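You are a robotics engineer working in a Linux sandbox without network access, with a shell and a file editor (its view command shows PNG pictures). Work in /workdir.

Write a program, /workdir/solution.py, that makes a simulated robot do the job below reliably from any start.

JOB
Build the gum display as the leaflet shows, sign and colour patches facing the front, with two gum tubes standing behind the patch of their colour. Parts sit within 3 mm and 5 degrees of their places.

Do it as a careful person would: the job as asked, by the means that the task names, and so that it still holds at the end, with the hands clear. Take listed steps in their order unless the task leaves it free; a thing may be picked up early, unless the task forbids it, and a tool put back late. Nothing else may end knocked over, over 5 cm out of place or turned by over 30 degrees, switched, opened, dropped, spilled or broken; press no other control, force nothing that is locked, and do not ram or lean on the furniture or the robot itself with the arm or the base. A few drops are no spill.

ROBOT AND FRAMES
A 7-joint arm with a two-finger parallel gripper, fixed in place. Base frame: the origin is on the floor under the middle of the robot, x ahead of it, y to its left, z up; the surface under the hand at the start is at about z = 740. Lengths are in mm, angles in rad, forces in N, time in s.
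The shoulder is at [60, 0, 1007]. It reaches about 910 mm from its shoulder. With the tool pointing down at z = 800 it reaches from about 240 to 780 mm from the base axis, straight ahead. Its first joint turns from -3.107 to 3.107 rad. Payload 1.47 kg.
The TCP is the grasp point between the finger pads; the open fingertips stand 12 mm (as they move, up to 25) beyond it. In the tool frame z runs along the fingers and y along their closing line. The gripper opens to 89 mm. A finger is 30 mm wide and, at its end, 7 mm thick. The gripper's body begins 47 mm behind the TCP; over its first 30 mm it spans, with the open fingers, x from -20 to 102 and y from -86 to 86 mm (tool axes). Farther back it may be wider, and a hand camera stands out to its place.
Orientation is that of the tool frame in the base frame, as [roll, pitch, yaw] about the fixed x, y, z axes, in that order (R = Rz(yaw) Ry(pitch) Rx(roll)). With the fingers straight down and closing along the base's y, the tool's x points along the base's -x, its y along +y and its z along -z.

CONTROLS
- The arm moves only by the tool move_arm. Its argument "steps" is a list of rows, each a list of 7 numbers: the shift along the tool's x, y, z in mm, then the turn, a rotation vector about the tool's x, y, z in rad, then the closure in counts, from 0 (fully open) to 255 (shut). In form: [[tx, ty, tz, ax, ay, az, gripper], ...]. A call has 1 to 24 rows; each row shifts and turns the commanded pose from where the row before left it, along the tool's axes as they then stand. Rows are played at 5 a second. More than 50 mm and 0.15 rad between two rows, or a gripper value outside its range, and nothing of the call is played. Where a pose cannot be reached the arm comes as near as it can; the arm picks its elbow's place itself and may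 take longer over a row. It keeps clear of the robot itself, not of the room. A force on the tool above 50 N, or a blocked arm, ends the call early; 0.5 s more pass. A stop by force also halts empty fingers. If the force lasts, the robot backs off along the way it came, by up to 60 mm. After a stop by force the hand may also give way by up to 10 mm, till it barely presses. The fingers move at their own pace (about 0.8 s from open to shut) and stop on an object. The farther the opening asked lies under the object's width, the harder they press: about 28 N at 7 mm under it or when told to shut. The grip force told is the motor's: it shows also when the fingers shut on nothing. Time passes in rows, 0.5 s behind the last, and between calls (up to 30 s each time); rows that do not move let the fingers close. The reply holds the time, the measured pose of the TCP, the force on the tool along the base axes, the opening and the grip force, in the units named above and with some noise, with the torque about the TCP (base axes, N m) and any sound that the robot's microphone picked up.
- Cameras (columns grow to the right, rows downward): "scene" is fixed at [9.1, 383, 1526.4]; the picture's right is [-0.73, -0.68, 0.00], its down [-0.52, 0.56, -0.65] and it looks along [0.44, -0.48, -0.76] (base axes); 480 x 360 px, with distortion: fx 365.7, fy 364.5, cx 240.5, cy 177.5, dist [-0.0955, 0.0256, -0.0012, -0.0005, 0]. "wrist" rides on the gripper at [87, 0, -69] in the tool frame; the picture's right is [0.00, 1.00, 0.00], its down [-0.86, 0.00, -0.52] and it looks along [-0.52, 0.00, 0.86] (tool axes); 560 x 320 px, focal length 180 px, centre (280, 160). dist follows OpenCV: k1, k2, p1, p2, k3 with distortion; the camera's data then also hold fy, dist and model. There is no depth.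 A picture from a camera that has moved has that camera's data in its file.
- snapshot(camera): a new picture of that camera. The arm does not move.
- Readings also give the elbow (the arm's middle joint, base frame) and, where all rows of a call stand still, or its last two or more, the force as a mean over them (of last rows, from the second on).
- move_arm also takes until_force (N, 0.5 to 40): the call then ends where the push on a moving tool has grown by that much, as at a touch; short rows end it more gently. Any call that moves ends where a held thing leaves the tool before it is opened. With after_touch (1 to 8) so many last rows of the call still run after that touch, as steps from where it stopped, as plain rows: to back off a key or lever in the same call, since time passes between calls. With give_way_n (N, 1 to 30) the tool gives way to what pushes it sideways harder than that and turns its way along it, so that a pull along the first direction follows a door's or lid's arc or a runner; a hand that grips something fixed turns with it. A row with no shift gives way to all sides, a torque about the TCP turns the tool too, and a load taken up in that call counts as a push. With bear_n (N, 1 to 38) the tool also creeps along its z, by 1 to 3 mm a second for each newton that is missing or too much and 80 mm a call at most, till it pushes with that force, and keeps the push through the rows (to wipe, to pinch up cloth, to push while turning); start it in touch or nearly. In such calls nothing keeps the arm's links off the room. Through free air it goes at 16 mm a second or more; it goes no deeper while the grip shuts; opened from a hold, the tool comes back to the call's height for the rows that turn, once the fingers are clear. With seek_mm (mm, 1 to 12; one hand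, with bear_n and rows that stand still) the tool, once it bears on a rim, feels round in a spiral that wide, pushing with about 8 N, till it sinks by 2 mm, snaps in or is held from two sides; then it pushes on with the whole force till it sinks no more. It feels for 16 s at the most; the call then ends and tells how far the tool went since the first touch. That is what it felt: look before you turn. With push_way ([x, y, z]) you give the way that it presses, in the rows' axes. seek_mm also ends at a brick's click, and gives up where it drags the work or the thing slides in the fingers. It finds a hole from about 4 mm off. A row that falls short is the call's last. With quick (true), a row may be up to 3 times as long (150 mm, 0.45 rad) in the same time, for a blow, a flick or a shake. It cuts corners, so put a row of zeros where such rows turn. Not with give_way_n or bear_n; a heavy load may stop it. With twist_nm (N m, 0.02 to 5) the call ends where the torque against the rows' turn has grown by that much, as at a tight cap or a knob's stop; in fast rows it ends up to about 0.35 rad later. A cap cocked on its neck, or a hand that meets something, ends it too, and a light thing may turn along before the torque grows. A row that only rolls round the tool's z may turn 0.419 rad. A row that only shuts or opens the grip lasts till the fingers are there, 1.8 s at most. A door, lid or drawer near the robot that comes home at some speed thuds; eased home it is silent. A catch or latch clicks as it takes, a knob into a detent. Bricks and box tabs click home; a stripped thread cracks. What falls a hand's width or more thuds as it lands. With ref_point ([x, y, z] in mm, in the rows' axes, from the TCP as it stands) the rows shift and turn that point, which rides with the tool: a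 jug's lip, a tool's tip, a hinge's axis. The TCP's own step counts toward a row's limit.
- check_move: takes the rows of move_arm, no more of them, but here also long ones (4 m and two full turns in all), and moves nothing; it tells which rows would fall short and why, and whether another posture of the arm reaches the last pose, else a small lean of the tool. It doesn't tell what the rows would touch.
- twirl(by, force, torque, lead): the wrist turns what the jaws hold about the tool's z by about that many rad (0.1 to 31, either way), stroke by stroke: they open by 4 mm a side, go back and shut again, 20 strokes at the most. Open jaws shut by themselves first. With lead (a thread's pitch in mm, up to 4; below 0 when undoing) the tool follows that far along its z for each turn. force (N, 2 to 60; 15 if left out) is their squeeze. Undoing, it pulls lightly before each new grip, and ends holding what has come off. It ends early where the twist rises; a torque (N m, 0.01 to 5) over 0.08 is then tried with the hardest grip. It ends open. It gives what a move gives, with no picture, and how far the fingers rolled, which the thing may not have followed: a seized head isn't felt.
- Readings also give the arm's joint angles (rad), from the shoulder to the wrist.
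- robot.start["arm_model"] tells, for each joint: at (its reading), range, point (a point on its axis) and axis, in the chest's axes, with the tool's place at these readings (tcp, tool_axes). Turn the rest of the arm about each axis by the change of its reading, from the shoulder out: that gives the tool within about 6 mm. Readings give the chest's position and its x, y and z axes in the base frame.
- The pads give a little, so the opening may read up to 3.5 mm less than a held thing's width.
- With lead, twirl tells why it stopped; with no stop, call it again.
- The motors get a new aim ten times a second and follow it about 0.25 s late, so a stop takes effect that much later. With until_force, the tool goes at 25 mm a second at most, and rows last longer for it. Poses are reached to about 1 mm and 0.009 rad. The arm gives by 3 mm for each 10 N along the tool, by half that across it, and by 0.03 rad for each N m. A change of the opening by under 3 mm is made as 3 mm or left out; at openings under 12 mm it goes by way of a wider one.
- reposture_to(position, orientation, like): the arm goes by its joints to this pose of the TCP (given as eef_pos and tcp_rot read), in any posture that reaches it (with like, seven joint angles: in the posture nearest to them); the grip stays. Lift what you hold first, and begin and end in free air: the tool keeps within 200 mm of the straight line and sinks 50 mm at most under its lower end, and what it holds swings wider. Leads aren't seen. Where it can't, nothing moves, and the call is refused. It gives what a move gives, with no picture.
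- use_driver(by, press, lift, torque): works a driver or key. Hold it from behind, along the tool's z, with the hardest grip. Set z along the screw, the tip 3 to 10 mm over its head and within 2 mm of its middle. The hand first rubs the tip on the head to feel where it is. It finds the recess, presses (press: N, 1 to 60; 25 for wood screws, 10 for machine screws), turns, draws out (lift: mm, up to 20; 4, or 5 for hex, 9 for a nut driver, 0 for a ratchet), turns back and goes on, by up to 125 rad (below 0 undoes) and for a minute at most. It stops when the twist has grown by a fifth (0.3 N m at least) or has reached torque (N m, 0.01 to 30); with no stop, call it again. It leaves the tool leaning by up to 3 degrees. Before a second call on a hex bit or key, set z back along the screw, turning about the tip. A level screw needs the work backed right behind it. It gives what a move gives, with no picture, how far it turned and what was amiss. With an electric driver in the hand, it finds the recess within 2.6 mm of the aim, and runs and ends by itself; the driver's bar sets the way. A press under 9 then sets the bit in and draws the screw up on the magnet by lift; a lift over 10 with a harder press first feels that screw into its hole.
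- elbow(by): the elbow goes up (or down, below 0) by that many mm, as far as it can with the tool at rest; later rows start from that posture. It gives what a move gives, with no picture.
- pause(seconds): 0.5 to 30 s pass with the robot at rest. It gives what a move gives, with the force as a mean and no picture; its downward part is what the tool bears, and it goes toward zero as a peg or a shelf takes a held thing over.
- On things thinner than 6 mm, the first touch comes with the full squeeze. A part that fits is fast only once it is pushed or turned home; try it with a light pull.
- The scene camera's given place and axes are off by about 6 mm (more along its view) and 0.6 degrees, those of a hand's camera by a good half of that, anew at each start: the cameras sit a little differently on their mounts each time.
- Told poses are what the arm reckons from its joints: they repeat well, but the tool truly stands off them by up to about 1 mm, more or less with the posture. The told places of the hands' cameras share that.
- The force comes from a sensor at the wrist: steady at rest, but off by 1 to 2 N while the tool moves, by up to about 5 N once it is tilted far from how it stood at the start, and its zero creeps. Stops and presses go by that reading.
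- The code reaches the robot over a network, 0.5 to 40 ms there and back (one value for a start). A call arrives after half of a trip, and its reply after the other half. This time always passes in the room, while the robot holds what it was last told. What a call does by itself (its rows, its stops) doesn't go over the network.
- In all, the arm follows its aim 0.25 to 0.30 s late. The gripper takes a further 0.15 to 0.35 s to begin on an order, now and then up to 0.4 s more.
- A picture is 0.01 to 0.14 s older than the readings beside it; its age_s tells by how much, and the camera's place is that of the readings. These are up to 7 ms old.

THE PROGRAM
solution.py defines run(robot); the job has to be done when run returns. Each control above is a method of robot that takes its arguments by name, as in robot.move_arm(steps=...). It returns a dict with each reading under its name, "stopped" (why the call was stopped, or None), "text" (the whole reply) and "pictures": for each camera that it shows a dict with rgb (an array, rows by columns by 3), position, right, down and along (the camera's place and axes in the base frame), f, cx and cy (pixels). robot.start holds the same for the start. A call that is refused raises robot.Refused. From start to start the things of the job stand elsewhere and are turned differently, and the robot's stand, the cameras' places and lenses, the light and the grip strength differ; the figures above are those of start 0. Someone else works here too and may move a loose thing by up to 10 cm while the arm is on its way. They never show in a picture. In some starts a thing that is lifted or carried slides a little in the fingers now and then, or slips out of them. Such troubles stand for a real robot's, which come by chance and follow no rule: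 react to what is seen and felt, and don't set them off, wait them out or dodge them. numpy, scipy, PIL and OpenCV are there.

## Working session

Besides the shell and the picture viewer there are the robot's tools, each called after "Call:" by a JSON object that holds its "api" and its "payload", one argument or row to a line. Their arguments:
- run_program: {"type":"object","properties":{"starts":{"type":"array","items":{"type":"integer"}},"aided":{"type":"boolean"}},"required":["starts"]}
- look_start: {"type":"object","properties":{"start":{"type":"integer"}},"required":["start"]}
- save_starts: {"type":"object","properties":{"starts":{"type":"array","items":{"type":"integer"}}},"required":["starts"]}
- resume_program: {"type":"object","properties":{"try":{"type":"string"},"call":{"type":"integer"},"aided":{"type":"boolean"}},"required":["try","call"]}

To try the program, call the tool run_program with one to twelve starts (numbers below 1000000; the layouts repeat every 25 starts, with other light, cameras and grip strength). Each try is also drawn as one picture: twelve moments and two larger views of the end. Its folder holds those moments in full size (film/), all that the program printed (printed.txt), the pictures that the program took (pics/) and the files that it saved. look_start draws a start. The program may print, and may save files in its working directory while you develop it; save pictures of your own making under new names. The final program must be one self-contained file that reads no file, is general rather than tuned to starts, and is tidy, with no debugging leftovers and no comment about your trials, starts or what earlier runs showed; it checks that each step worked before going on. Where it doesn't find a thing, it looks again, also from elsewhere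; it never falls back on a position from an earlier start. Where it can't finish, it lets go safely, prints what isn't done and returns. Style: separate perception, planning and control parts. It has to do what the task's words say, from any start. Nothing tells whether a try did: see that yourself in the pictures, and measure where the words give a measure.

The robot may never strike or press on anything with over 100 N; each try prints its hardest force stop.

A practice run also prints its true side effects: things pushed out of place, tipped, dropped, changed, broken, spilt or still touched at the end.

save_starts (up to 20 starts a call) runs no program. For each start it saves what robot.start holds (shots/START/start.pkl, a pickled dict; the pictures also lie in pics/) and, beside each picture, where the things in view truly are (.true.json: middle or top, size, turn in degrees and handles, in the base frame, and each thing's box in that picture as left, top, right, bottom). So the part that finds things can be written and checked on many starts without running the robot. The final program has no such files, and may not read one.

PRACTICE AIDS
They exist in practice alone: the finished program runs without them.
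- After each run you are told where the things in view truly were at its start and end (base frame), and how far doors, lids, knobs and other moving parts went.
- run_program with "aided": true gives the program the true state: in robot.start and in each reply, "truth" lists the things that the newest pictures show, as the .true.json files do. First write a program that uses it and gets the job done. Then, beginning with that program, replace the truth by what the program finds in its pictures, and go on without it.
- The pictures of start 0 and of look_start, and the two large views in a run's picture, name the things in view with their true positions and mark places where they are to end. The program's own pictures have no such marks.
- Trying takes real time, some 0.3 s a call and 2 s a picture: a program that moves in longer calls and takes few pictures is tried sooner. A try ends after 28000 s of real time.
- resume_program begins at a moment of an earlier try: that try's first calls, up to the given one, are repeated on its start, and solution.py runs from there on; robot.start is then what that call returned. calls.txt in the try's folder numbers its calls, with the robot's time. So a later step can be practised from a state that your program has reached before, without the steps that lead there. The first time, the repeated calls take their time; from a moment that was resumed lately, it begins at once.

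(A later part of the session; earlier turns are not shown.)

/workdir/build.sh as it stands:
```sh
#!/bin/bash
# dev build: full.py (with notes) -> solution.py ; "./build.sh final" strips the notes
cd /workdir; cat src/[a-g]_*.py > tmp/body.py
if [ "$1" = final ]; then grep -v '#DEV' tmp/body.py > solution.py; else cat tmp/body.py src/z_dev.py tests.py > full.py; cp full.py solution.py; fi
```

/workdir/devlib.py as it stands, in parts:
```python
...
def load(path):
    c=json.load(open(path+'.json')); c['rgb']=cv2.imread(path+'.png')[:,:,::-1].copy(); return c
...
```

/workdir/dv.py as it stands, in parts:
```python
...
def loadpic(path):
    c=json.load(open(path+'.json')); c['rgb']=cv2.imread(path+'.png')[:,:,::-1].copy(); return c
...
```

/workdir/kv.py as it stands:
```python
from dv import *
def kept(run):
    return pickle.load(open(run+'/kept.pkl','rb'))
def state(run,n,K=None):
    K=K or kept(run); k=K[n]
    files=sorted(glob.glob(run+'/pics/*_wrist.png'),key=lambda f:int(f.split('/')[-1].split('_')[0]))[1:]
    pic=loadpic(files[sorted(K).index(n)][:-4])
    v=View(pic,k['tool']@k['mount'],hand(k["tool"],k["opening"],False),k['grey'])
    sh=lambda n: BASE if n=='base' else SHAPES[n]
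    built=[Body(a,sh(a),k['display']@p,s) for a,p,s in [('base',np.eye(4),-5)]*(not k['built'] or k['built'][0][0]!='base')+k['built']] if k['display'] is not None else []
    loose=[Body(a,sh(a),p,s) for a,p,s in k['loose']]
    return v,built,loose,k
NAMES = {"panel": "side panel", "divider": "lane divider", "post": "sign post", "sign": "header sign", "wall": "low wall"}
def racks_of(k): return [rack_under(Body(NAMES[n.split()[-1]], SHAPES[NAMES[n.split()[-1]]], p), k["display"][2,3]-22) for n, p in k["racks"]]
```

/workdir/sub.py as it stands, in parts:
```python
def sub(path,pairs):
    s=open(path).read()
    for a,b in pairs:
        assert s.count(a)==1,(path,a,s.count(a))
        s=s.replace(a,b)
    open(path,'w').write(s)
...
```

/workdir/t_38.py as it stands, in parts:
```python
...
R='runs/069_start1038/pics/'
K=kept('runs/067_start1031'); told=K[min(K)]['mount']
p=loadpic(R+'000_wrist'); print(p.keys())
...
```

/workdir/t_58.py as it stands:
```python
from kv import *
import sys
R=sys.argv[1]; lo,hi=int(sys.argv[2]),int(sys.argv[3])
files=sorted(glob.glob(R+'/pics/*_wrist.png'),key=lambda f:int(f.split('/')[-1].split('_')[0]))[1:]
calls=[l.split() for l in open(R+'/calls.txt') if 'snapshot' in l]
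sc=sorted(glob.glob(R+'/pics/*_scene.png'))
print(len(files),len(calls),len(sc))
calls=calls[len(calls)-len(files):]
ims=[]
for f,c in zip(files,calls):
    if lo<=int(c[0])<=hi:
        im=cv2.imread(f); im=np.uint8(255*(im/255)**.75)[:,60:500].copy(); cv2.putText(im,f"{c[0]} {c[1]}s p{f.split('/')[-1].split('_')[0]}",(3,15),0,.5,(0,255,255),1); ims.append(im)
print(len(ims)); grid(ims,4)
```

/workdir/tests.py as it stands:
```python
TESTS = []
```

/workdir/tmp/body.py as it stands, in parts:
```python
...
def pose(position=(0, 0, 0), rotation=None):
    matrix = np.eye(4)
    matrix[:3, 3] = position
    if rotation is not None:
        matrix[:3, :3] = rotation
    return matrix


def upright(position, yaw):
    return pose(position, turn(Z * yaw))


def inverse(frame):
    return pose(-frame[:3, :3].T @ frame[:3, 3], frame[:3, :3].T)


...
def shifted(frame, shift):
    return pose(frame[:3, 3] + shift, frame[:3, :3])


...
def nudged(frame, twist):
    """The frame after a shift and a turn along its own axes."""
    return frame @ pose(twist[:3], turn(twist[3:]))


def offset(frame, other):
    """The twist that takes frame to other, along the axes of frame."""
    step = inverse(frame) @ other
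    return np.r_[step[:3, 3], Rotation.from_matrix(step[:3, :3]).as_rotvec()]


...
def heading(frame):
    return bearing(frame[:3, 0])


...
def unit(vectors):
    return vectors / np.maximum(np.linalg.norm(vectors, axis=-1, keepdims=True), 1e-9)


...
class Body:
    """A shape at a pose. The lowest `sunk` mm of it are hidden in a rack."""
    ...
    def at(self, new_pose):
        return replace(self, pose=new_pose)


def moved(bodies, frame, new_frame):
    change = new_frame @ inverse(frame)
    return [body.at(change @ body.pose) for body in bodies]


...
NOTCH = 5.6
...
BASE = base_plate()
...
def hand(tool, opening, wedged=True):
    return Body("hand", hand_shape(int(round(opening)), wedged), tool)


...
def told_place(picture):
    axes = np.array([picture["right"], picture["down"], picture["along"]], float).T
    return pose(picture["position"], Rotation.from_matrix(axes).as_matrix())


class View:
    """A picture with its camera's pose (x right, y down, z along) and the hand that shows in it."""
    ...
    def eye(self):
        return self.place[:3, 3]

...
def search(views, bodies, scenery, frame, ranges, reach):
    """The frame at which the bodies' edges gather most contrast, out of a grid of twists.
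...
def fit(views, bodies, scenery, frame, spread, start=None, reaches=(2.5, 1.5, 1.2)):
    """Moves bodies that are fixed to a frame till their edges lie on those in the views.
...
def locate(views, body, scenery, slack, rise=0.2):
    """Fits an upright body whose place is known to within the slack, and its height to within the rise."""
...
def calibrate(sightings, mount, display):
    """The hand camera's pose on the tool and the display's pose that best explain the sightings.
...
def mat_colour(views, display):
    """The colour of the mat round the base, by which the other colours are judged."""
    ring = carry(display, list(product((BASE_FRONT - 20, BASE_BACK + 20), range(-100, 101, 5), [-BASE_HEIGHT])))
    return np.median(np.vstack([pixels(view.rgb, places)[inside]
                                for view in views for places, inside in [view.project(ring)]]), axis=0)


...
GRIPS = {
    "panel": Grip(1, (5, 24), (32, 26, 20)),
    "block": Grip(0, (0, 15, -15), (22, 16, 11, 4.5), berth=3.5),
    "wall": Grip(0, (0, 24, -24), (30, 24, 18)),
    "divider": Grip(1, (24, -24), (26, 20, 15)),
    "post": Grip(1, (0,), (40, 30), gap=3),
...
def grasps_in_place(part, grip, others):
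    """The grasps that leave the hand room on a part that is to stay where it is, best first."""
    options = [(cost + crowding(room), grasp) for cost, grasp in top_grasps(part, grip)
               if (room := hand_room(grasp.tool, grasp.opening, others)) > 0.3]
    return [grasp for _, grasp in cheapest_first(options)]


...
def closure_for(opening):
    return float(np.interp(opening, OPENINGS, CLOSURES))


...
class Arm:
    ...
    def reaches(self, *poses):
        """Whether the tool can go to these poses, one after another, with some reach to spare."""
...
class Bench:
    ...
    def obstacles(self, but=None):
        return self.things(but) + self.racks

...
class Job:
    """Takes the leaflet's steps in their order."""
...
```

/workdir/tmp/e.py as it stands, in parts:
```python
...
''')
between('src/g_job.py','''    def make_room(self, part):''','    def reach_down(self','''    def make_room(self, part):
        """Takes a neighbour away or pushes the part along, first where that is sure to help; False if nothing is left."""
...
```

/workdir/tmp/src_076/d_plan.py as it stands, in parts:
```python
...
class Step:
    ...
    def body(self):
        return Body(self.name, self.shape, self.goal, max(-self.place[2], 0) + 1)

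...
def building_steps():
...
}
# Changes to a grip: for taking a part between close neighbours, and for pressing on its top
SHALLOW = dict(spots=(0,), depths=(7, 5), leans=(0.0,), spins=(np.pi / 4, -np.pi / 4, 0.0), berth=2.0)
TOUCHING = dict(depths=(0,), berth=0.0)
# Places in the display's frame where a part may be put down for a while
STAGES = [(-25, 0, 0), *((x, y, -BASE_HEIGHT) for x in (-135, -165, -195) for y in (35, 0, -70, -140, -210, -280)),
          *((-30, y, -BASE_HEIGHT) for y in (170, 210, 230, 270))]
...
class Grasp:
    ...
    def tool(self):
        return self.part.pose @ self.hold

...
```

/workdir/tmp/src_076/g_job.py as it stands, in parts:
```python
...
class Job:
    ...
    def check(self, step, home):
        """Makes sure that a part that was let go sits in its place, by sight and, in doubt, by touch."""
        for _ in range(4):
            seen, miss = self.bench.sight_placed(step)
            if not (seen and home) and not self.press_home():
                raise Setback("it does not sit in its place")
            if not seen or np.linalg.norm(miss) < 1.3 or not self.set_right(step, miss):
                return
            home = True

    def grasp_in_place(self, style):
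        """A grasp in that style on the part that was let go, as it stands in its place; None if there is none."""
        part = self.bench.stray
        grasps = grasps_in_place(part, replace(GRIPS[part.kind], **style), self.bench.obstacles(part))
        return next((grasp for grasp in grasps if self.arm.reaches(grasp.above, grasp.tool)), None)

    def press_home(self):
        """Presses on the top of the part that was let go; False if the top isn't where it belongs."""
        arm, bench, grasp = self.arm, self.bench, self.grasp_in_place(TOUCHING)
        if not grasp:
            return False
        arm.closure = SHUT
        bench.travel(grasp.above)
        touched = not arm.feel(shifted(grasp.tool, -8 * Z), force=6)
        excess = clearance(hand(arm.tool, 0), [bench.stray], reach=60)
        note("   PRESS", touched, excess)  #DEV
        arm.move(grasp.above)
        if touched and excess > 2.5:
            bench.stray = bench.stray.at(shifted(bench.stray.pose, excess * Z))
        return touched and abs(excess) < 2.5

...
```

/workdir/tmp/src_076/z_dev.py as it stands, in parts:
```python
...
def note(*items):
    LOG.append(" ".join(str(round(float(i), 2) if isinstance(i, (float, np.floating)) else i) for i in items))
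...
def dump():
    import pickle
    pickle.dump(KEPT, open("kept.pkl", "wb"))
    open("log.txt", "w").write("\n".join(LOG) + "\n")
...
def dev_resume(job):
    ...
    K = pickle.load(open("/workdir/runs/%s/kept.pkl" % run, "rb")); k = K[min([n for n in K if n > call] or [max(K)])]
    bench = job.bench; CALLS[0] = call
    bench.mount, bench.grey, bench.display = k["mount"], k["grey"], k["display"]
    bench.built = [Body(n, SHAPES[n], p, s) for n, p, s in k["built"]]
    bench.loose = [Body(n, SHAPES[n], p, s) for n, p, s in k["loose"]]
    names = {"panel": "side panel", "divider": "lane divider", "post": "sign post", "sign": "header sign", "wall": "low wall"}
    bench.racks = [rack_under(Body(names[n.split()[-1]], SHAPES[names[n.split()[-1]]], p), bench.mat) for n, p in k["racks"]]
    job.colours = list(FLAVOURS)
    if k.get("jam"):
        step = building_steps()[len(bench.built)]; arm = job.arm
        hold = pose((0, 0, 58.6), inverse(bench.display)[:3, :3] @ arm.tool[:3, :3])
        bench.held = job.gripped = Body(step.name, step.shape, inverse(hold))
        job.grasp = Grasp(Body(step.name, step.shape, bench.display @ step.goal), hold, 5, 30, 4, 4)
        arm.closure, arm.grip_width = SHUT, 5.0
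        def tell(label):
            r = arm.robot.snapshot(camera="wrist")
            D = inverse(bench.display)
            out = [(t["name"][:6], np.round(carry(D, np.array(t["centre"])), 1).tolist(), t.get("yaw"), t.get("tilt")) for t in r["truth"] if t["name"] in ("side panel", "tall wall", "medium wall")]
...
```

View /workdir/tmp/a.png

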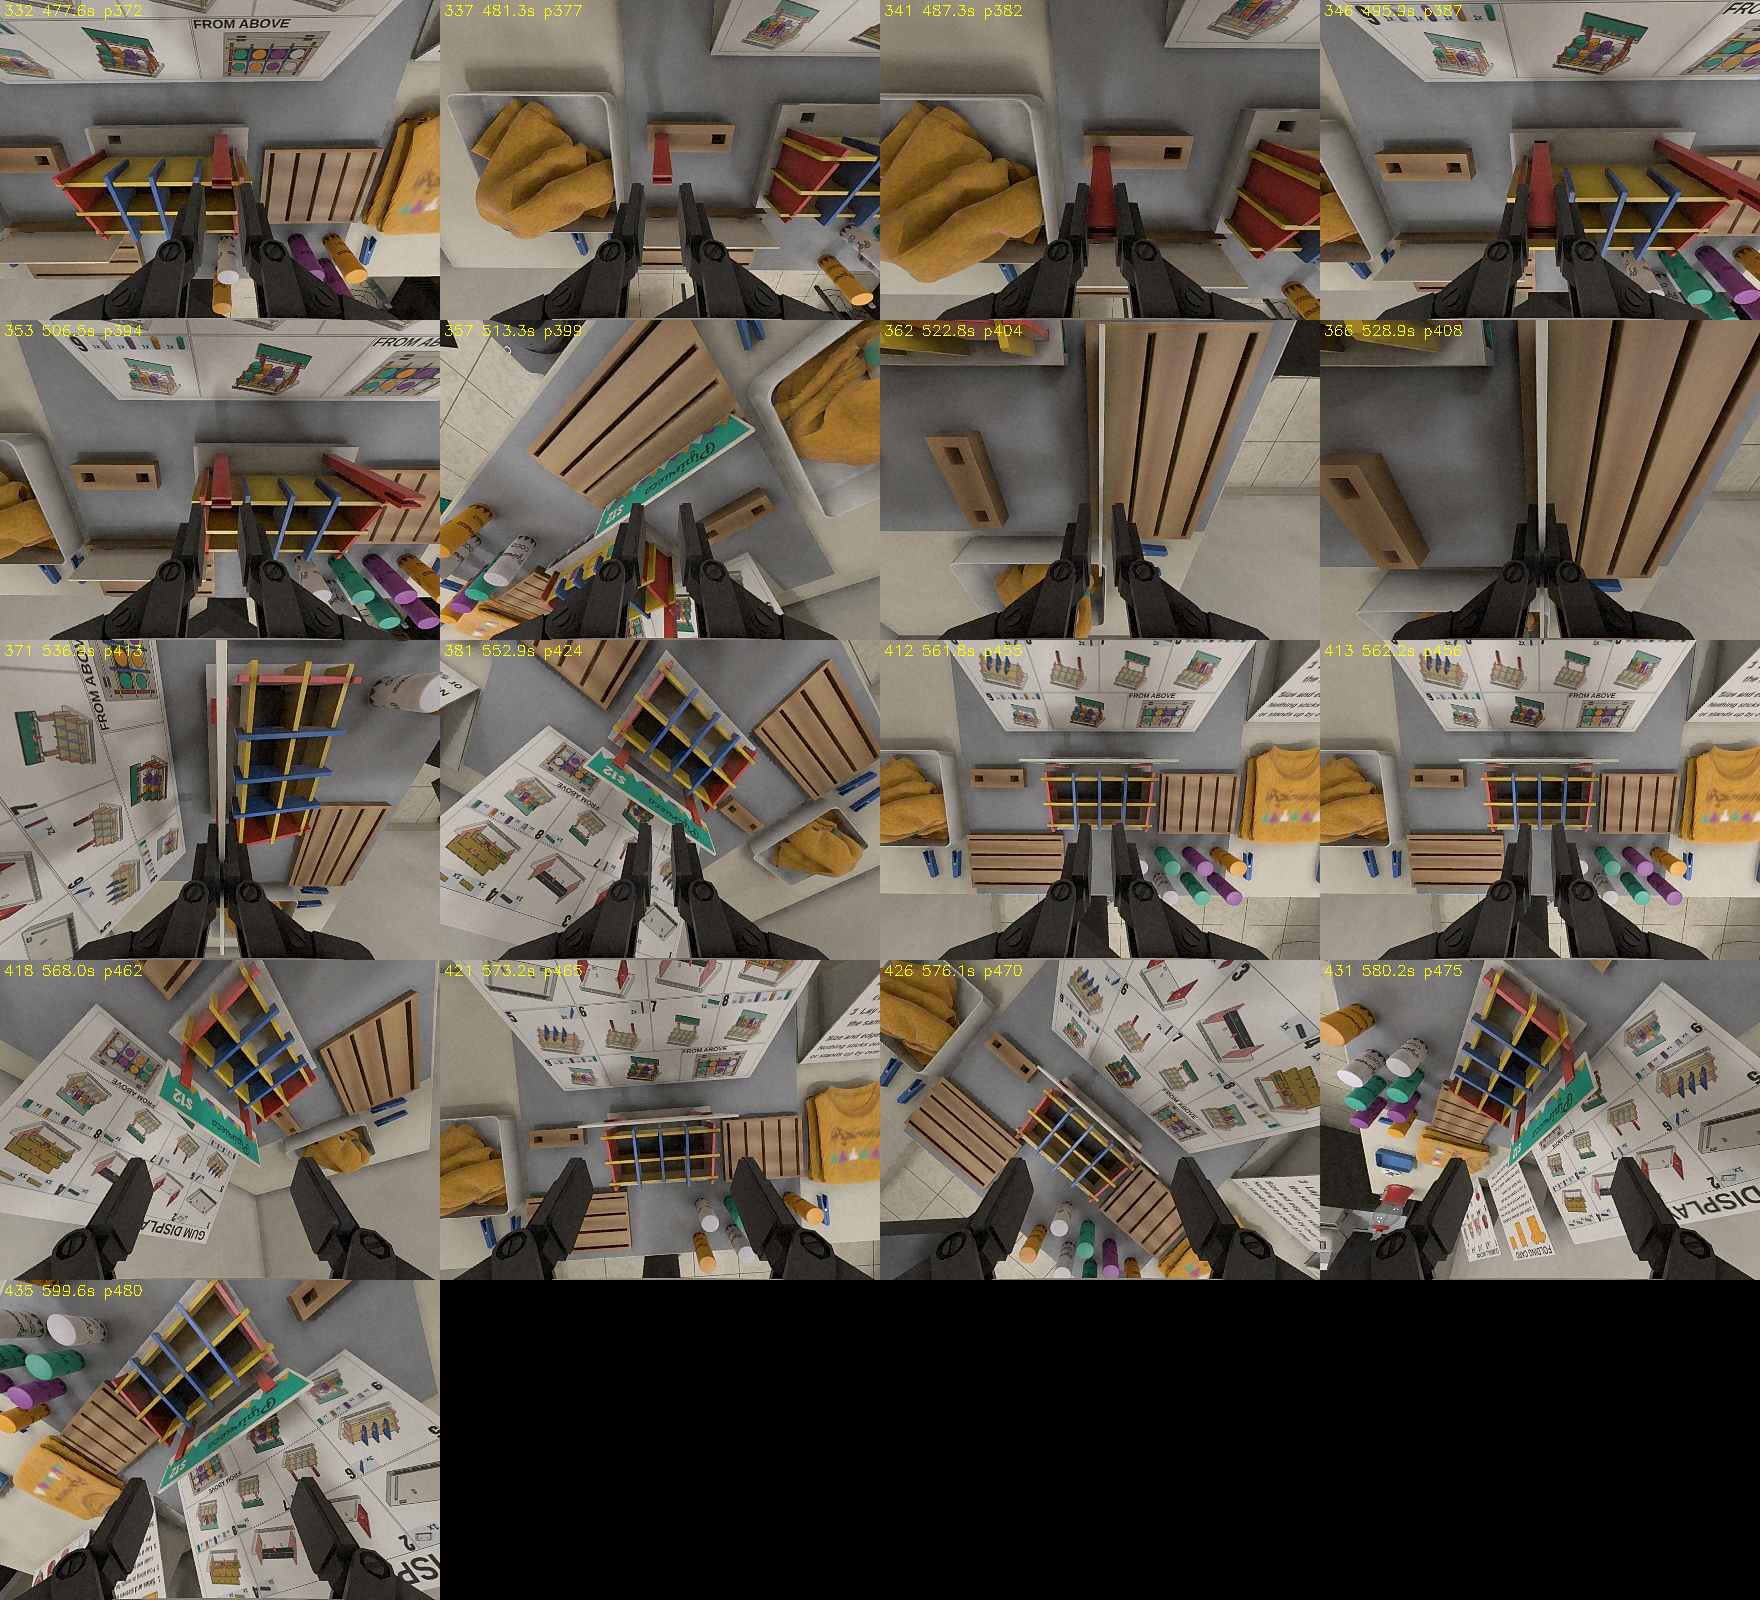

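```bash
cd /workdir; export OMP_NUM_THREADS=1 OPENBLAS_NUM_THREADS=1; sed -n 370,415p runs/076_start1058/calls.txt | awk '{printf "%s:%s:%s ", $1,$2,substr($4,1,5)}'; echo; cat > t_58b.py <<'E'
from kv import *
R='runs/076_start1058/pics/'
K=kept('runs/067_start1031'); told=K[min(K)]['mount']
def raw(n): p=loadpic(R+n+'_wrist'); return p,told_place(p)@inverse(told)
def view(n,mount,op,grey=None): p,t=raw(n); return View(p,t@mount,hand(t,op,False),grey)
base=Body('base',BASE,pose(),-5); rough=upright((488,423,773),np.pi/4); S=[];V=[]
for n in '012 016 019 023 028 031'.split():
    v=view(n,told,88.8); near=locate([v],base.at(rough),[],9,4).pose
    seen=fit([v],[base.at(near)],[],near,np.repeat([10,.03],3)); print(n,seen.support)
    if seen.support>.6: S.append((v.hand.pose,seen)); V.append(v)
grey=mat_colour(V,rough); mount,D=calibrate(S,told,rough); print(D[:3,3],np.degrees(heading(D)),offset(told,mount))
pickle.dump((told,mount,grey,D),open('tmp/s58.pkl','wb'))
steps=building_steps(); B=moved([base]+[s.body for s in steps[:11]],pose(),D); sign=steps[11].body.at(D@steps[11].goal)
for n in '404 408 413 424 553 565 624 630 644 660 711 717 741'.split():
    p,t=raw(n); print(n,'tool',offset(D,t)[:3],'axes z',t[:3,2]@D[:3,:3]*1e3,'r',np.hypot(*t[:2,3]), t[2,3])
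for ns,op in ((['424'],13),(['462','475','480','470'],88),(['565'],13),(['614','624','611','619'],88),(['660'],13),(['769'],13),(['886'],13)):
    vs=[view(n,mount,op,grey) for n in ns]
    d=fit(vs,B,[sign],D,(2,2,2,.01,.01,.01),reaches=(3,2,1.2)); BB=moved(B,D,d.pose); goal=d.pose@steps[11].goal
    rs=[fit(vs,[sign.at(goal)],BB,goal,(3,3,8,.05,.03,.02),nudged(goal,(0,0,z,a,0,0)),reaches=(5,3,1.5)) for z in (0,6,12,20) for a in (-.05,0,.05)]
    r=max(rs,key=lambda r:r.count); print(ns,'disp',offset(D,d.pose)[:3],round(d.support,2),'sign',offset(goal,r.pose)*[1,1,1,1e3,1e3,1e3],round(r.support,2),r.count)
E
python3 t_58b.py; sed -n '/^def grasps_in_place/,/^def side_grasp(/p;/^class Grasp/,/^def top_grasps/p' src/d_plan.py; python3 t_58.py runs/076_start1058 441 660
```

```text
370:536.9:move_ 371:536.9:snaps 372:538.6:move_ 373:539.6:move_ 374:540.7:move_ 375:545.2:move_ 376:546.8:move_ 377:548.9:move_ 378:550.1:move_ 379:550.1:check 380:552.8:move_ 381:552.9:snaps 382:553.4:check 383:553.5:check 384:553.5:check 385:553.5:check 386:553.5:check 387:553.5:check 388:553.5:check 389:553.5:check 390:553.5:check 391:553.5:check 392:553.6:check 393:553.6:check 394:553.6:check 395:553.6:check 396:553.6:check 397:553.6:check 398:553.6:check 399:553.6:check 400:553.7:check 401:553.7:check 402:553.7:check 403:553.7:check 404:553.7:check 405:553.7:check 406:553.7:check 407:553.8:check 408:555.9:move_ 409:559.2:repos 410:559.2:check 411:561.8:move_ 412:561.8:snaps 413:562.2:snaps 414:562.7:check 415:562.8:check 
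012 0.9859183673469387
016 0.993690441343871
019 0.9902113970588236
023 0.9927334570191713
028 0.9925360474978796
031 0.9936494913029209
[488.85 424.74 771.4 ] 45.43494668192896 [-1.32 -0.82  1.7  -0.   -0.    0.  ]
404 tool [-99.02 204.33  99.08] axes z [   -2.07     0.84 -1000.  ] r 567.9358759341716 870.5039192679188
408 tool [-98.54 203.34  44.09] axes z [   -2.29     0.97 -1000.  ] r 568.1298260867802 815.5135743445476
413 tool [ 75.25  -1.11 190.54] axes z [   -2.37     1.15 -1000.  ] r 722.7407802640478 961.9292053656951
424 tool [ 38.27 -30.02 275.69] axes z [    2.88    -0.5  -1000.  ] r 688.6396240619033 1047.0870453132516
553 tool [ 75.81  -1.28 191.36] axes z [    0.23    -2.12 -1000.  ] r 723.3104760447615 962.7461732341383
565 tool [ 37.95 -30.06 275.08] axes z [   0.36    5.98 -999.98] r 688.3260432515577 1046.476997083049
624 tool [ 23.56  81.68 265.92] axes z [ 150.51 -253.59 -955.53] r 669.9723678578093 1037.322408738177
630 tool [ 59.66   9.13 239.39] axes z [  -2.23    5.05 -999.98] r 706.5353996273119 1010.778561502397
644 tool [ 75.78  -0.66 191.72] axes z [  -0.05    9.32 -999.96] r 723.2368414746281 963.1093039885822
660 tool [ 37.49 -31.62 275.41] axes z [  -0.67   11.09 -999.94] r 688.0564504140192 1046.8023053497543
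711 tool [ 24.16  82.43 266.77] axes z [ 158.03 -253.89 -954.24] r 670.6048784800313 1038.176271092964
717 tool [ 65.08  22.25 238.3 ] axes z [   0.08   -3.72 -999.99] r 711.3050983640787 1009.6938805761623
741 tool [ 39.81 -26.76 280.93] axes z [    1.16     0.52 -1000.  ] r 689.8052763185754 1052.3282413718064
['424'] disp [-0.81 -0.78  0.67] 0.92 sign [  2.29   0.88  -2.88 -13.39  -3.92 -11.17] 0.92 50
['462', '475', '480', '470'] disp [-0.98 -1.2   0.51] 0.95 sign [ -0.99   1.47  10.84 -20.35 -19.97  -2.69] 0.64 194
['565'] disp [-1.07 -0.96  0.46] 0.89 sign [-0.28 -2.27 -1.5  93.06  5.27 -3.37] 0.79 44
['614', '624', '611', '619'] disp [-0.64 -0.87 -0.1 ] 0.9 sign [ -0.16  -3.58   0.29 115.56 -31.63  -5.86] 0.72 147
['660'] disp [-0.75 -0.53  0.69] 0.86 sign [ 0.42 -2.18 11.42 26.98  5.95  2.44] 0.45 31
['769'] disp [-0.3  -1.33  1.25] 0.87 sign [  1.18  -0.02  -9.08  19.47 -29.38  12.16] 0.61 119
['886'] disp [-0.79 -0.83  0.58] 0.85 sign [ 3.09 -0.29 15.   70.73 12.66  2.72] 0.33 26
class Grasp:
    part: Body
    hold: np.ndarray  # the tool's pose in the part's frame
    width: float
    depth: float
    berth: float = 5.0
    gap: float = 5.0
    slouch: np.ndarray = field(default_factory=pose)  # how the part lies till the closing fingers turn it

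    @property
    def tool(self):
        return self.part.pose @ self.hold

    @property
    def above(self):
        """The tool's pose on its way to the grasp, with the fingertips well over the part."""
        direction, rise = way_out(self.tool), self.part.corners[:, 2].max() + 45 - self.tool[2, 3]
        return shifted(self.tool, direction * max(55, rise / direction[2]))

    @property
    def opening(self):
        return self.width + 2 * self.berth

    @property
    def release(self):
        return self.width + 2 * self.gap


def top_grasps(part, grip):
def grasps_in_place(part, grip, others):
    """The grasps that leave the hand room on a part that is to stay where it is, best first."""
    options = [(cost + crowding(room), grasp) for cost, grasp in top_grasps(part, grip)
               if (room := hand_room(grasp.tool, grasp.opening, others)) > 0.3]
    return [grasp for _, grasp in cheapest_first(options)]


def side_grasp(part, spot, axes, floor, berth):
130 131 2
31
```

View /workdir/tmp/a.png

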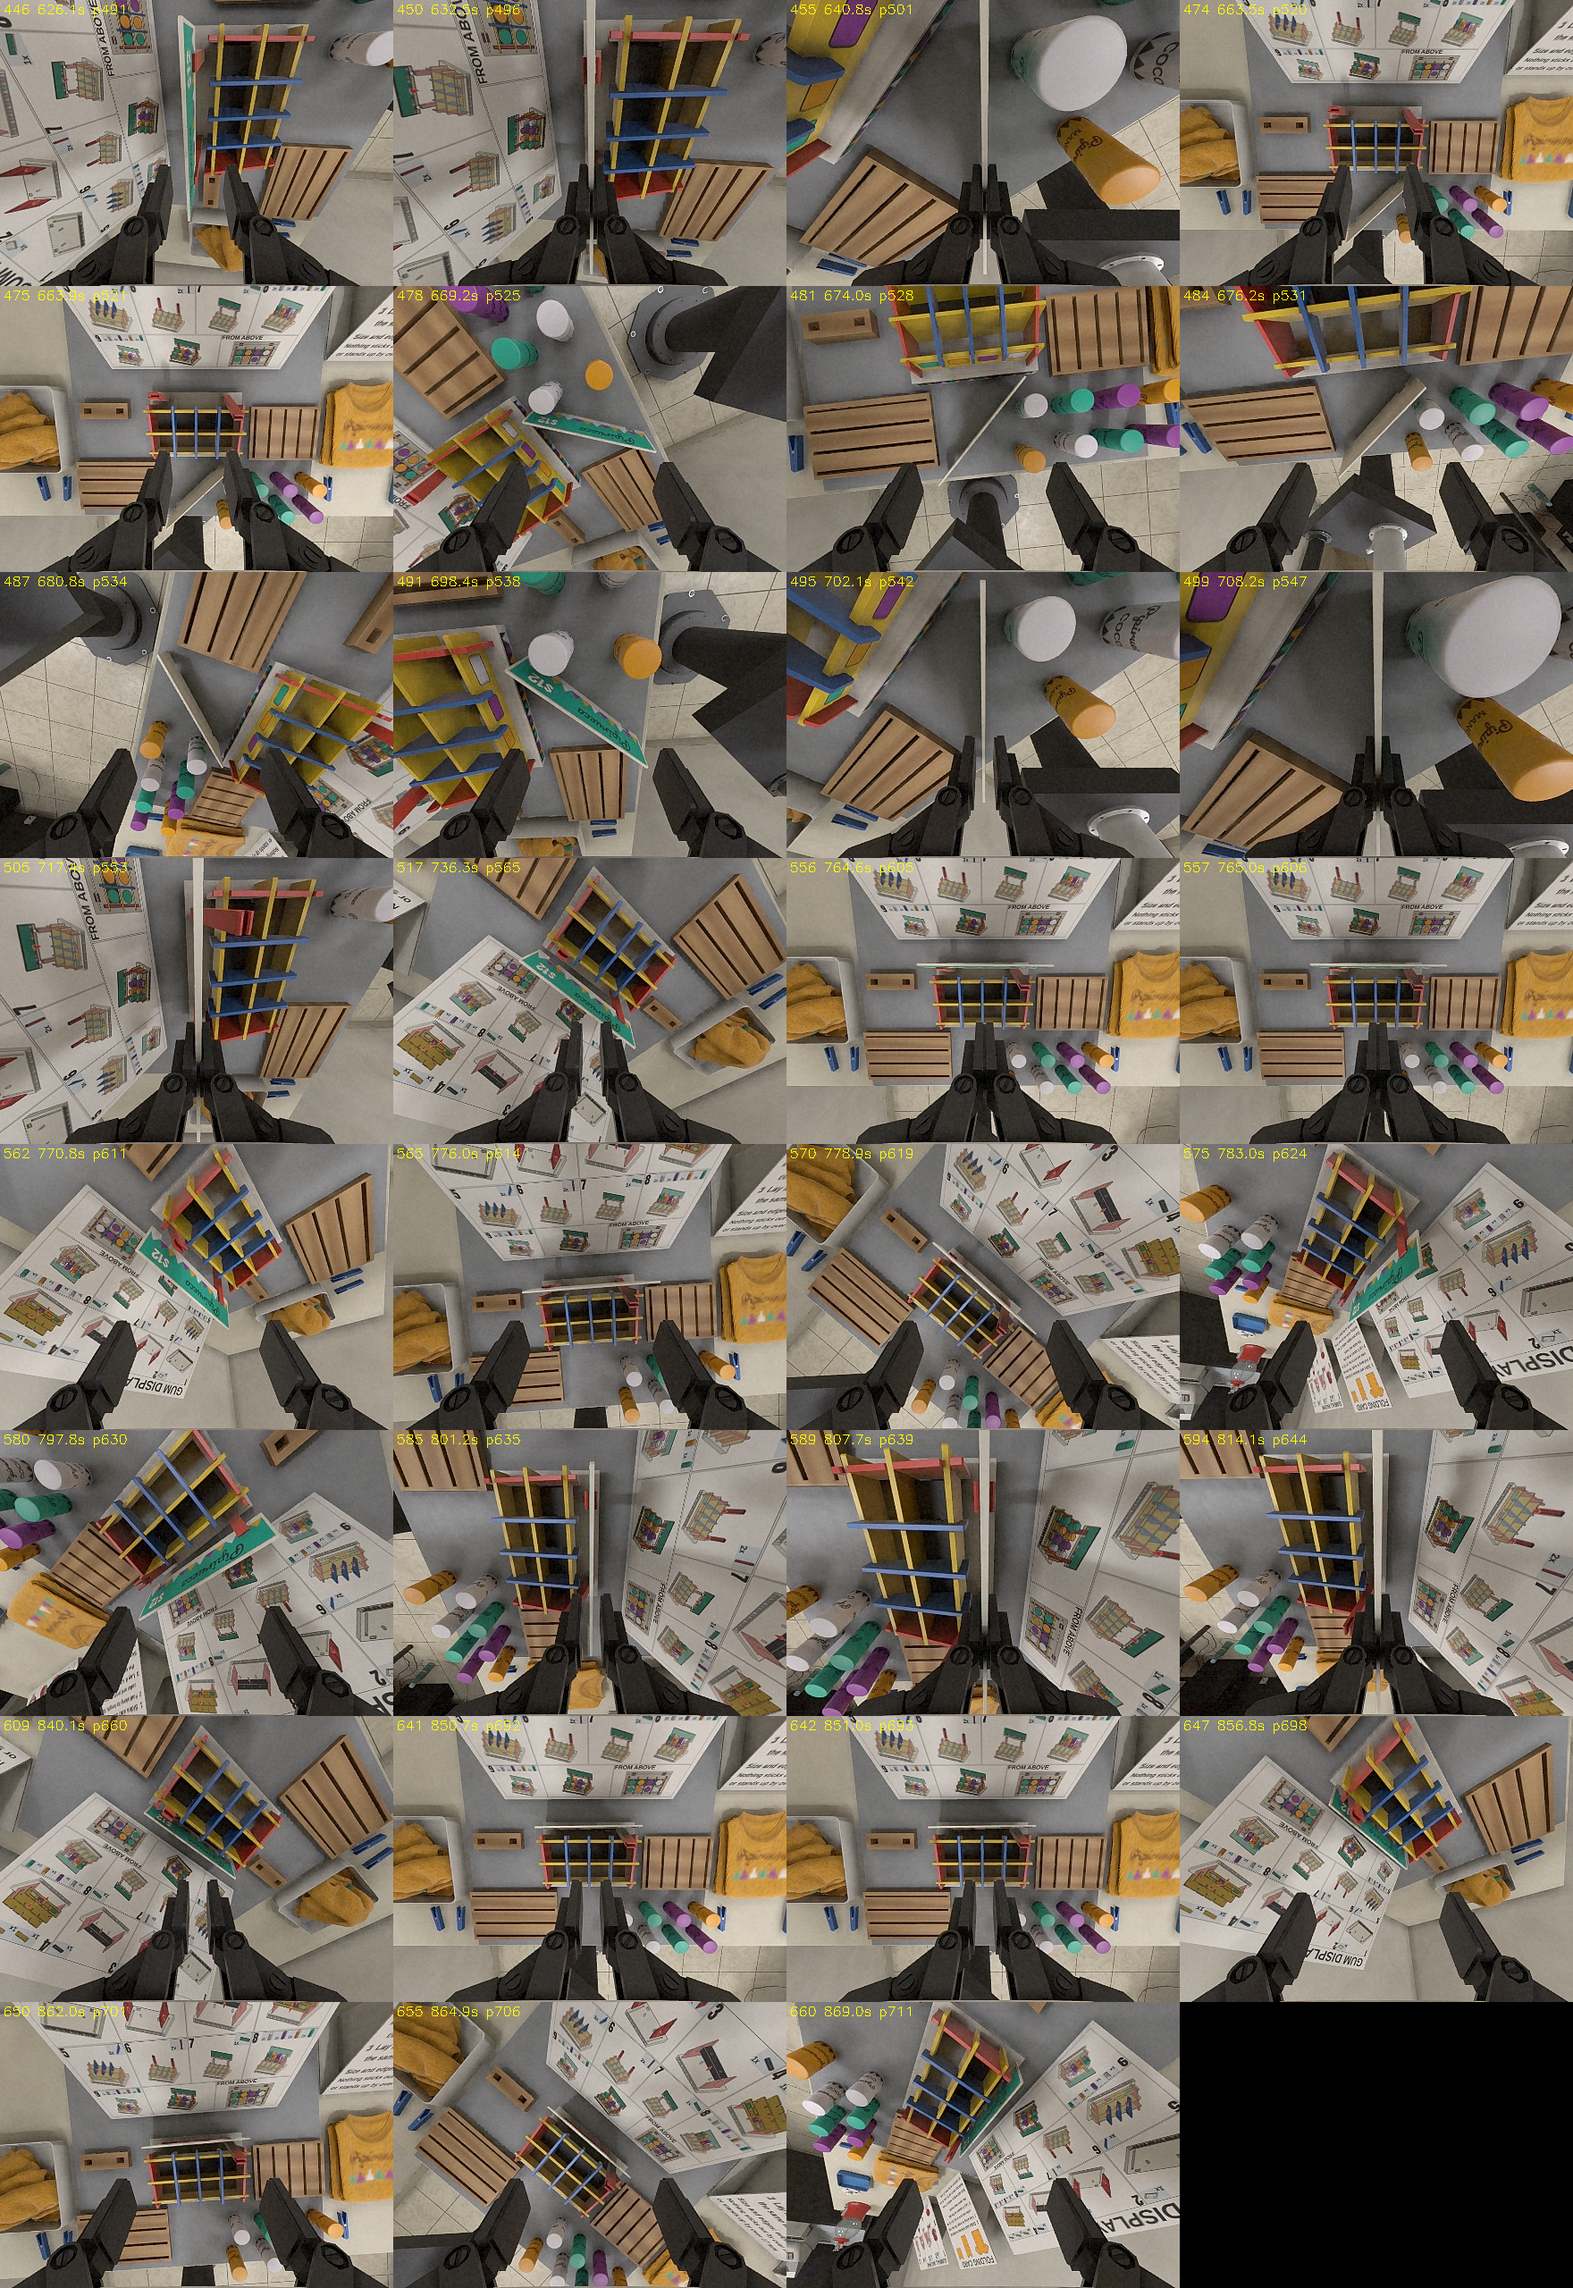

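```bash
cd /workdir; export OMP_NUM_THREADS=1 OPENBLAS_NUM_THREADS=1; python3 - <<'E'
from sub import *
sub('src/d_plan.py', [("""# Changes to a grip: for taking a part between close neighbours, and for pressing on its top
""", """# Changes to a grip: for taking a part between close neighbours, and for pressing on its top, also from afar
"""), ("""TOUCHING = dict(depths=(0,), berth=0.0)
""", """TOUCHING = dict(depths=(0,), berth=0.0)
CROSSWISE = dict(TOUCHING, spots=(0,), spins=(np.pi / 2,), leans=(0.15, -0.15, 0.3, -0.3))
""")])
sub('src/g_job.py', [("not self.press_home():", "not self.press_home(seen):"),
('''    def press_home(self):
        """Presses on the top of the part that was let go; False if the top isn't where it belongs."""
        arm, bench, grasp = self.arm, self.bench, self.grasp_in_place(TOUCHING)
        if not grasp:
            return False
''', '''    def press_home(self, seen):
        """Presses on the top of the part that was let go; False if the top isn't where it belongs.

        Where the hand can't get at the top, what was seen of the part has to do."""
        arm, bench = self.arm, self.bench
        grasp = self.grasp_in_place(TOUCHING) or self.grasp_in_place(CROSSWISE)
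        if not grasp:
            return seen
        note("   press pose", grasp.tool[:3, 2], grasp.tool[:3, 3])  #DEV
''')])
sub('src/z_dev.py', [("""    if k.get("jam"):
""", """    if k.get("placed"):
        step = building_steps()[len(bench.built)]; arm = job.arm
        bench.stray = step.body.at(bench.display @ step.goal); arm.closure = closure_for(13)
        job.check(step, False); note("CHECKED")
        if "JAM" in globals(): JAM(job, arm, bench, step, None)
        return
    if k.get("jam"):
""")])
open('tests.py','w').write('TESTS = []\nRESUME = ("fake58", 378, 1)\n')
E
./build.sh; cat > t_58c.py <<'E'
from kv import *
import os
told,mount,grey,D=pickle.load(open('tmp/s58.pkl','rb'))
D=nudged(D,(-0.9,-0.9,0,0,0,0))
steps=building_steps()
os.makedirs('runs/fake58',exist_ok=True)
pickle.dump({379:dict(tool=np.eye(4),mount=mount,opening=13,grey=grey,display=D,truth=None,built=[(s.name,s.body.pose,s.body.sunk) for s in steps[:11]],loose=[],racks=[],stray=None,held=None,placed=True)},open('runs/fake58/kept.pkl','wb'))
E
python3 t_58c.py; python3 - <<'E'
import glob,re
for f in sorted(glob.glob('/workdir/runs/06[3-5]_start10*/log.txt')):
    t=open(f).read(); m=re.search(r'===== header sign.*?(?======|\Z)',t,re.S)
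    if m: print(f.split('/')[-2], [l.strip()[:60] for l in m.group(0).split('\n') if re.match(r'\s+(gap|PRESS|NOTCH|placed)|SETBACK',l)][:1], [l.strip()[:30] for l in m.group(0).split('\n') if re.match(r'\s+(PRESS|NOTCH)|SETBACK',l)], re.findall(r'placed \[(.*?)\] (\S+)',m.group(0))[:1])
E
```

```text
063_start1000 ['gap -0.14 [-0.2, 0.8, -0.1] [ 0.01 -0.93  0.14 -0.6   1.03 -'] [] [('-0.25  0.18 -0.11 -0.07 -1.47 -0.2 ', '0.63')]
063_start1001 ['gap 0.12 [0.0, 0.1, 1.7] [-0.69 -0.77 -0.12 10.52 -0.09 -3.2'] [] [(' 0.21  0.3   0.02 -1.51  0.84 -0.68', '0.93')]
063_start1002 ['gap 0.09 [-0.4, 0.5, 6.5] [-0.25 -0.97 -0.09  5.97 -0.23 -3.'] [] [('-0.08  0.1  -0.02 -0.3  -0.52  0.16', '0.64')]
063_start1003 ['gap 0.05 [-0.6, 0.7, 0.8] [-0.48 -0.57 -0.05  3.59 -0.24 -5.'] [] [('-0.09  0.36 -0.07 -0.43 -0.53 -0.31', '0.6')]
063_start1004 ['gap -0.19 [1.2, -0.3, 5.6] [-0.45 -0.95  0.19  6.79  0.2  -3'] ['PRESS True 0.43'] [(' 0.08  0.06 -0.03 -0.24  0.23 -0.97', '0.47')]
063_start1005 ['gap 12.02 [0.0, 0.4, 0.3] [ -0.12  -1.1  -12.02   3.58   0.3'] ['NOTCH 1.6 True [-0.98  1.31 -8'] [('-0.42  0.58 -0.22 -0.41 -2.68 -0.38', '0.6')]
063_start1006 ['gap 0.0 [0.1, 0.1, 7.6] [ 0.36 -1.15 -0.01 10.39  0.04  1.9 '] [] [('-0.03  0.16 -0.03  0.1  -0.15 -0.27', '0.62')]
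063_start1007 ['gap 0.28 [0.4, -0.1, 1.4] [ 0.37 -0.59 -0.28 -1.07 -0.04  1.'] [] [(' 0.69 -0.36  0.02  0.75  2.73 -7.64', '0.92')]
063_start1008 ['SETBACK things have been moved'] ['SETBACK things have been moved', 'NOTCH 1.6 True [-1.11  1.78 -8'] [(' 0.    0.2   0.02 -0.23 -0.    0.71', '0.85')]
063_start1009 ['gap 0.62 [-0.9, 0.1, 7.6] [-0.36 -1.15 -0.62 10.59  1.09 -2.'] [] [(' 1.01 -0.34  0.23 -0.8   5.38 -3.79', '0.59')]
063_start1010 ['gap 0.2 [-0.6, -0.3, 7.1] [-0.04 -1.04 -0.21  8.11  0.02  5.'] [] [(' 0.43 -0.77  0.    3.94  1.49 -3.52', '0.89')]
063_start1011 ['gap -0.24 [-1.2, -0.7, 0.8] [-0.39 -0.41  0.23  1.97 -1.98  '] ['PRESS True -0.11'] [('-0.04  0.04 -0.1   1.04 -0.5  -2.28', '0.46')]
064_start1012 ['gap 0.07 [-0.1, 0.5, -0.1] [-0.03 -0.63 -0.07 -0.53  0.3  -2'] [] [(' 0.57 -0.07  0.1  -0.22  2.84 -3.12', '0.55')]
064_start1013 ['gap 0.4 [0.4, -0.6, 7.6] [ 0.13 -1.35 -0.4  11.77  0.07 -3.0'] [] [(' 0.89 -0.06  0.22 -0.94  4.75 -2.36', '0.58')]
064_start1014 ['gap -0.17 [-0.5, -0.5, 8.4] [-0.59 -1.89  0.18  5.47 -0.03  '] [] [(' 0.22  0.27  0.05 -0.78  1.14  0.06', '0.81')]
064_start1015 ['gap -1.22 [0.4, -0.2, 6.8] [ 0.56 -1.92  1.22  6.44 -1.15 -1'] [] [(' 0.73 -0.61  0.05  2.04  3.1  -8.22', '0.92')]
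064_start1016 ['gap -0.32 [0.0, -0.1, 0.3] [-0.41 -0.49  0.32  1.78  0.14  2'] [] [(' 0.82 -0.38  0.11  0.64  3.81 -6.2 ', '0.61')]
064_start1017 ['gap -0.03 [-0.1, 0.0, 6.6] [-0.5  -1.16  0.03  4.36 -2.28  4'] [] [(' 0.24 -0.07  0.05  0.13  1.04 -1.31', '0.85')]
064_start1018 ['gap 0.04 [0.0, 0.5, 0.5] [-0.23 -0.29 -0.04  1.41  0.22  1.7'] [] [(' 0.32  0.28  0.07 -0.3   1.38 -0.14', '0.89')]
064_start1019 ['gap -0.12 [-0.6, -0.1, 7.1] [-0.54 -0.42 -0.04 12.25  0.83  '] [] [(' 0.54 -0.58  0.    2.35  2.18 -5.38', '0.89')]
064_start1020 ['gap -0.21 [-1.1, 0.1, 7.1] [-0.   -0.41  0.21  6.35 -0.02  4'] [] [(' 0.87 -0.01  0.18 -0.63  4.48 -3.16', '0.6')]
064_start1021 ['gap 0.13 [-0.2, -0.7, 0.2] [-0.31 -0.76 -0.13  5.47  1.09  1'] [] [(' 0.49 -0.03  0.03  0.6   2.12 -4.62', '0.76')]
064_start1022 ['gap -0.28 [0.2, 0.0, 6.0] [-0.21 -1.32  0.28  5.77  0.47 -1.'] [] [(' 0.55 -0.22  0.08 -0.08  2.39 -3.55', '0.6')]
064_start1023 ['gap 2.87 [-1.5, -0.5, 0.6] [-1.03 -0.27 -2.88  6.43 -0.64 -1'] ['PRESS True -0.61'] [('-0.09  0.63 -0.02 -1.86 -0.45  2.13', '0.68')]
065_start1019 ['gap -0.11 [-0.7, 0.0, 7.1] [-0.24 -1.07  0.07 12.48 -0.86  0'] [] [(' 0.56 -0.78  0.    4.12  2.29 -5.05', '0.77')]
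```

Call:
{"api": "resume_program", "payload": {
  "try": "076_start1058",
  "call": 378
}}

```text
start 1058: the program ran to its end; ended at 573 s after 35 calls; force stops 0; side effects: none; picture: runs/077_start1058/film.png
truly, at the start (base frame, mm): side panel middle [613.0, 281.0, 802.0], turned -45.0 degrees; side panel middle [694.0, 200.0, 802.0], turned -45.0 degrees; step block middle [303.0, 563.0, 763.0], turned -45.0 degrees; low wall middle [193.0, 415.0, 776.0], turned -45.0 degrees; medium wall middle [247.0, 469.0, 785.0], turned -45.0 degrees; tall wall middle [220.0, 442.0, 790.0], turned -45.0 degrees; lane divider middle [586.0, 308.0, 777.0], turned -45.0 degrees; lane divider middle [640.0, 254.0, 777.0], turned -45.0 degrees; lane divider middle [667.0, 227.0, 777.0], turned -45.0 degrees; sign post middle [329.0, 647.0, 820.0], turned -45.0 degrees; sign post middle [385.0, 591.0, 820.0], turned -45.0 degrees; header sign middle [274.0, 496.0, 789.0], turned -45.0 degrees; teal gum tube middle [499.0, 219.0, 787.0], turned -10.0 degrees; teal gum tube middle [499.0, 123.0, 787.0], turned -61.0 degrees; orange gum tube middle [595.0, 123.0, 787.0], turned 24.0 degrees; orange gum tube middle [385.0, 216.0, 787.0], turned 87.0 degrees
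truly, at the end (base frame, mm): side panel middle [555.0, 356.0, 806.0], turned -45.0 degrees; side panel middle [421.0, 491.0, 806.0], turned -45.0 degrees; step block middle [504.0, 441.0, 785.0], turned -45.0 degrees; low wall middle [454.0, 389.0, 794.0], turned -45.0 degrees; medium wall middle [488.0, 423.0, 803.0], turned -45.0 degrees; tall wall middle [522.0, 457.0, 808.0], turned -45.0 degrees; lane divider middle [454.0, 457.0, 825.0], turned -45.0 degrees; lane divider middle [488.0, 423.0, 825.0], turned -45.0 degrees; lane divider middle [521.0, 389.0, 825.0], turned -45.0 degrees; sign post middle [488.0, 531.0, 824.0], turned -45.0 degrees; sign post middle [595.0, 425.0, 824.0], turned -45.0 degrees; header sign middle [542.0, 477.0, 898.0], turned -45.0 degrees; teal gum tube middle [499.0, 219.0, 787.0], turned -10.0 degrees; teal gum tube middle [499.0, 123.0, 787.0], turned -61.0 degrees; orange gum tube middle [595.0, 123.0, 787.0], turned 24.0 degrees; orange gum tube middle [385.0, 216.0, 787.0], turned 87.0 degrees
Not in place: header sign, teal gum tube, orange gum tube, purple gum tube, white gum tube, teal gum tube, orange gum tube, purple gum tube, white gum tube.
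```

```bash
cd /workdir; cut -c1-170 runs/077_start1058/log.txt | grep -v "snap"
```

```text
   display [-1.98 -0.7  -0.  ] -0.54 0.94 523
   placed [ 0.69  0.18  0.09 -0.95  3.24 -3.57] 0.6 35 [0.58 0.88 0.62]
   press pose [-0.31  0.31 -0.9 ] [531.81 485.09 956.45]
move error [ 0.53  1.27 -1.13 -0.17 -4.   -2.92]
   stopped: 410 stopped in row 7: touch [531.6 485.6 962. ] [-0.2, 0.0, 0.9] 0.0
   PRESS True -0.28
CHECKED
   TEXT 412 time: 573.1 | eef_pos: [530.1, 484.6, 1015.0] | tcp_rot: [3.136, -0.445, 2.363] | force: [-0.3, -0.1, -0.3] | torque: [0.02, -0.02, 0.0] | gripper_width: 0.0 
```

```bash
cd /workdir; cat > tests.py <<'E'
TESTS = []
RESUME = ("fake58", 378, 1)
_in_place = Job.grasp_in_place
Job.grasp_in_place = lambda self, style: None if style is TOUCHING else _in_place(self, style)
def JAM(job, arm, bench, step, tell):
    part = bench.stray
    for out in (0, 10, 20, 30):
        moved_part = part.at(shifted(part.pose, out * unit(part.position * (1, 1, 0))))
        grasps = grasps_in_place(moved_part, replace(GRIPS[part.kind], **CROSSWISE), bench.obstacles(part))
        note("reach", out, [int(arm.reaches(g.above, g.tool)) for g in grasps])
E
./build.sh
```

```text
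(no output)
```

Call:
{"api": "resume_program", "payload": {
  "try": "076_start1058",
  "call": 378
}}

```text
start 1058: the program ran to its end; ended at 572 s after 26 calls; force stops 0; side effects: none; picture: runs/078_start1058/film.png
truly, at the start (base frame, mm): side panel middle [613.0, 281.0, 802.0], turned -45.0 degrees; side panel middle [694.0, 200.0, 802.0], turned -45.0 degrees; step block middle [303.0, 563.0, 763.0], turned -45.0 degrees; low wall middle [193.0, 415.0, 776.0], turned -45.0 degrees; medium wall middle [247.0, 469.0, 785.0], turned -45.0 degrees; tall wall middle [220.0, 442.0, 790.0], turned -45.0 degrees; lane divider middle [586.0, 308.0, 777.0], turned -45.0 degrees; lane divider middle [640.0, 254.0, 777.0], turned -45.0 degrees; lane divider middle [667.0, 227.0, 777.0], turned -45.0 degrees; sign post middle [329.0, 647.0, 820.0], turned -45.0 degrees; sign post middle [385.0, 591.0, 820.0], turned -45.0 degrees; header sign middle [274.0, 496.0, 789.0], turned -45.0 degrees; teal gum tube middle [499.0, 219.0, 787.0], turned -10.0 degrees; teal gum tube middle [499.0, 123.0, 787.0], turned -61.0 degrees; orange gum tube middle [595.0, 123.0, 787.0], turned 24.0 degrees; orange gum tube middle [385.0, 216.0, 787.0], turned 87.0 degrees
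truly, at the end (base frame, mm): side panel middle [555.0, 356.0, 806.0], turned -45.0 degrees; side panel middle [421.0, 491.0, 806.0], turned -45.0 degrees; step block middle [504.0, 441.0, 785.0], turned -45.0 degrees; low wall middle [454.0, 389.0, 794.0], turned -45.0 degrees; medium wall middle [488.0, 423.0, 803.0], turned -45.0 degrees; tall wall middle [522.0, 457.0, 808.0], turned -45.0 degrees; lane divider middle [454.0, 457.0, 825.0], turned -45.0 degrees; lane divider middle [488.0, 423.0, 825.0], turned -45.0 degrees; lane divider middle [521.0, 389.0, 825.0], turned -45.0 degrees; sign post middle [488.0, 530.0, 824.0], turned -45.0 degrees; sign post middle [595.0, 425.0, 824.0], turned -45.0 degrees; header sign middle [541.0, 478.0, 898.0], turned -45.0 degrees; teal gum tube middle [499.0, 219.0, 787.0], turned -10.0 degrees; teal gum tube middle [499.0, 123.0, 787.0], turned -61.0 degrees; orange gum tube middle [595.0, 123.0, 787.0], turned 24.0 degrees; orange gum tube middle [385.0, 216.0, 787.0], turned 87.0 degrees
Not in place: header sign, teal gum tube, orange gum tube, purple gum tube, white gum tube, teal gum tube, orange gum tube, purple gum tube, white gum tube.
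```

```bash
cd /workdir; export OMP_NUM_THREADS=1 OPENBLAS_NUM_THREADS=1; cut -c1-170 runs/078_start1058/log.txt | grep -v "snap"; awk '$1>=60 && $1<=420 && /snapshot/ {printf "%s@%s ", $1,$2}' runs/076_start1055/calls.txt; python3 t_58.py runs/076_start1055 60 260
```

```text
   display [-1.97 -0.79 -0.  ] 0.35 0.94 527
   placed [ 0.68  0.24  0.08 -0.9   3.04 -3.57] 0.6 35 [0.58 0.88 0.62]
   press pose [ 0.1   0.11 -0.99] [538.82 473.06 958.61]
   stopped: 385 stopped in row 8: touch [539.3 474.  958. ] [-0.1, -0.2, 0.9] 0.0
   PRESS True -0.77
CHECKED
reach 0 [1, 0, 1, 0]
reach 10 [1, 0, 1, 0]
reach 20 [1, 0, 1, 0]
reach 30 [1, 0, 1, 0]
   TEXT 403 time: 572.0 | eef_pos: [538.8, 473.4, 1099.9] | tcp_rot: [-3.14, -0.15, 0.79] | force: [-0.2, -0.2, -0.1] | torque: [0.02, -0.05, 0.01] | gripper_width: 0.0 |
62@59.6 65@62.0 69@83.0 73@90.0 78@97.4 81@99.4 107@129.2 132@158.6 161@192.7 180@221.0 181@221.4 184@226.9 187@231.7 190@233.9 193@238.6 197@251.6 201@258.5 206@265.9 232@298.7 236@301.4 240@308.1 246@318.7 249@320.9 277@353.3 307@388.0 336@424.2 339@426.2 358@452.1 359@452.5 363@459.1 366@464.0 370@466.0 373@470.6 377@485.0 381@491.7 386@501.2 389@503.1 410@529.6 420@547.6 138 139 2
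23
```

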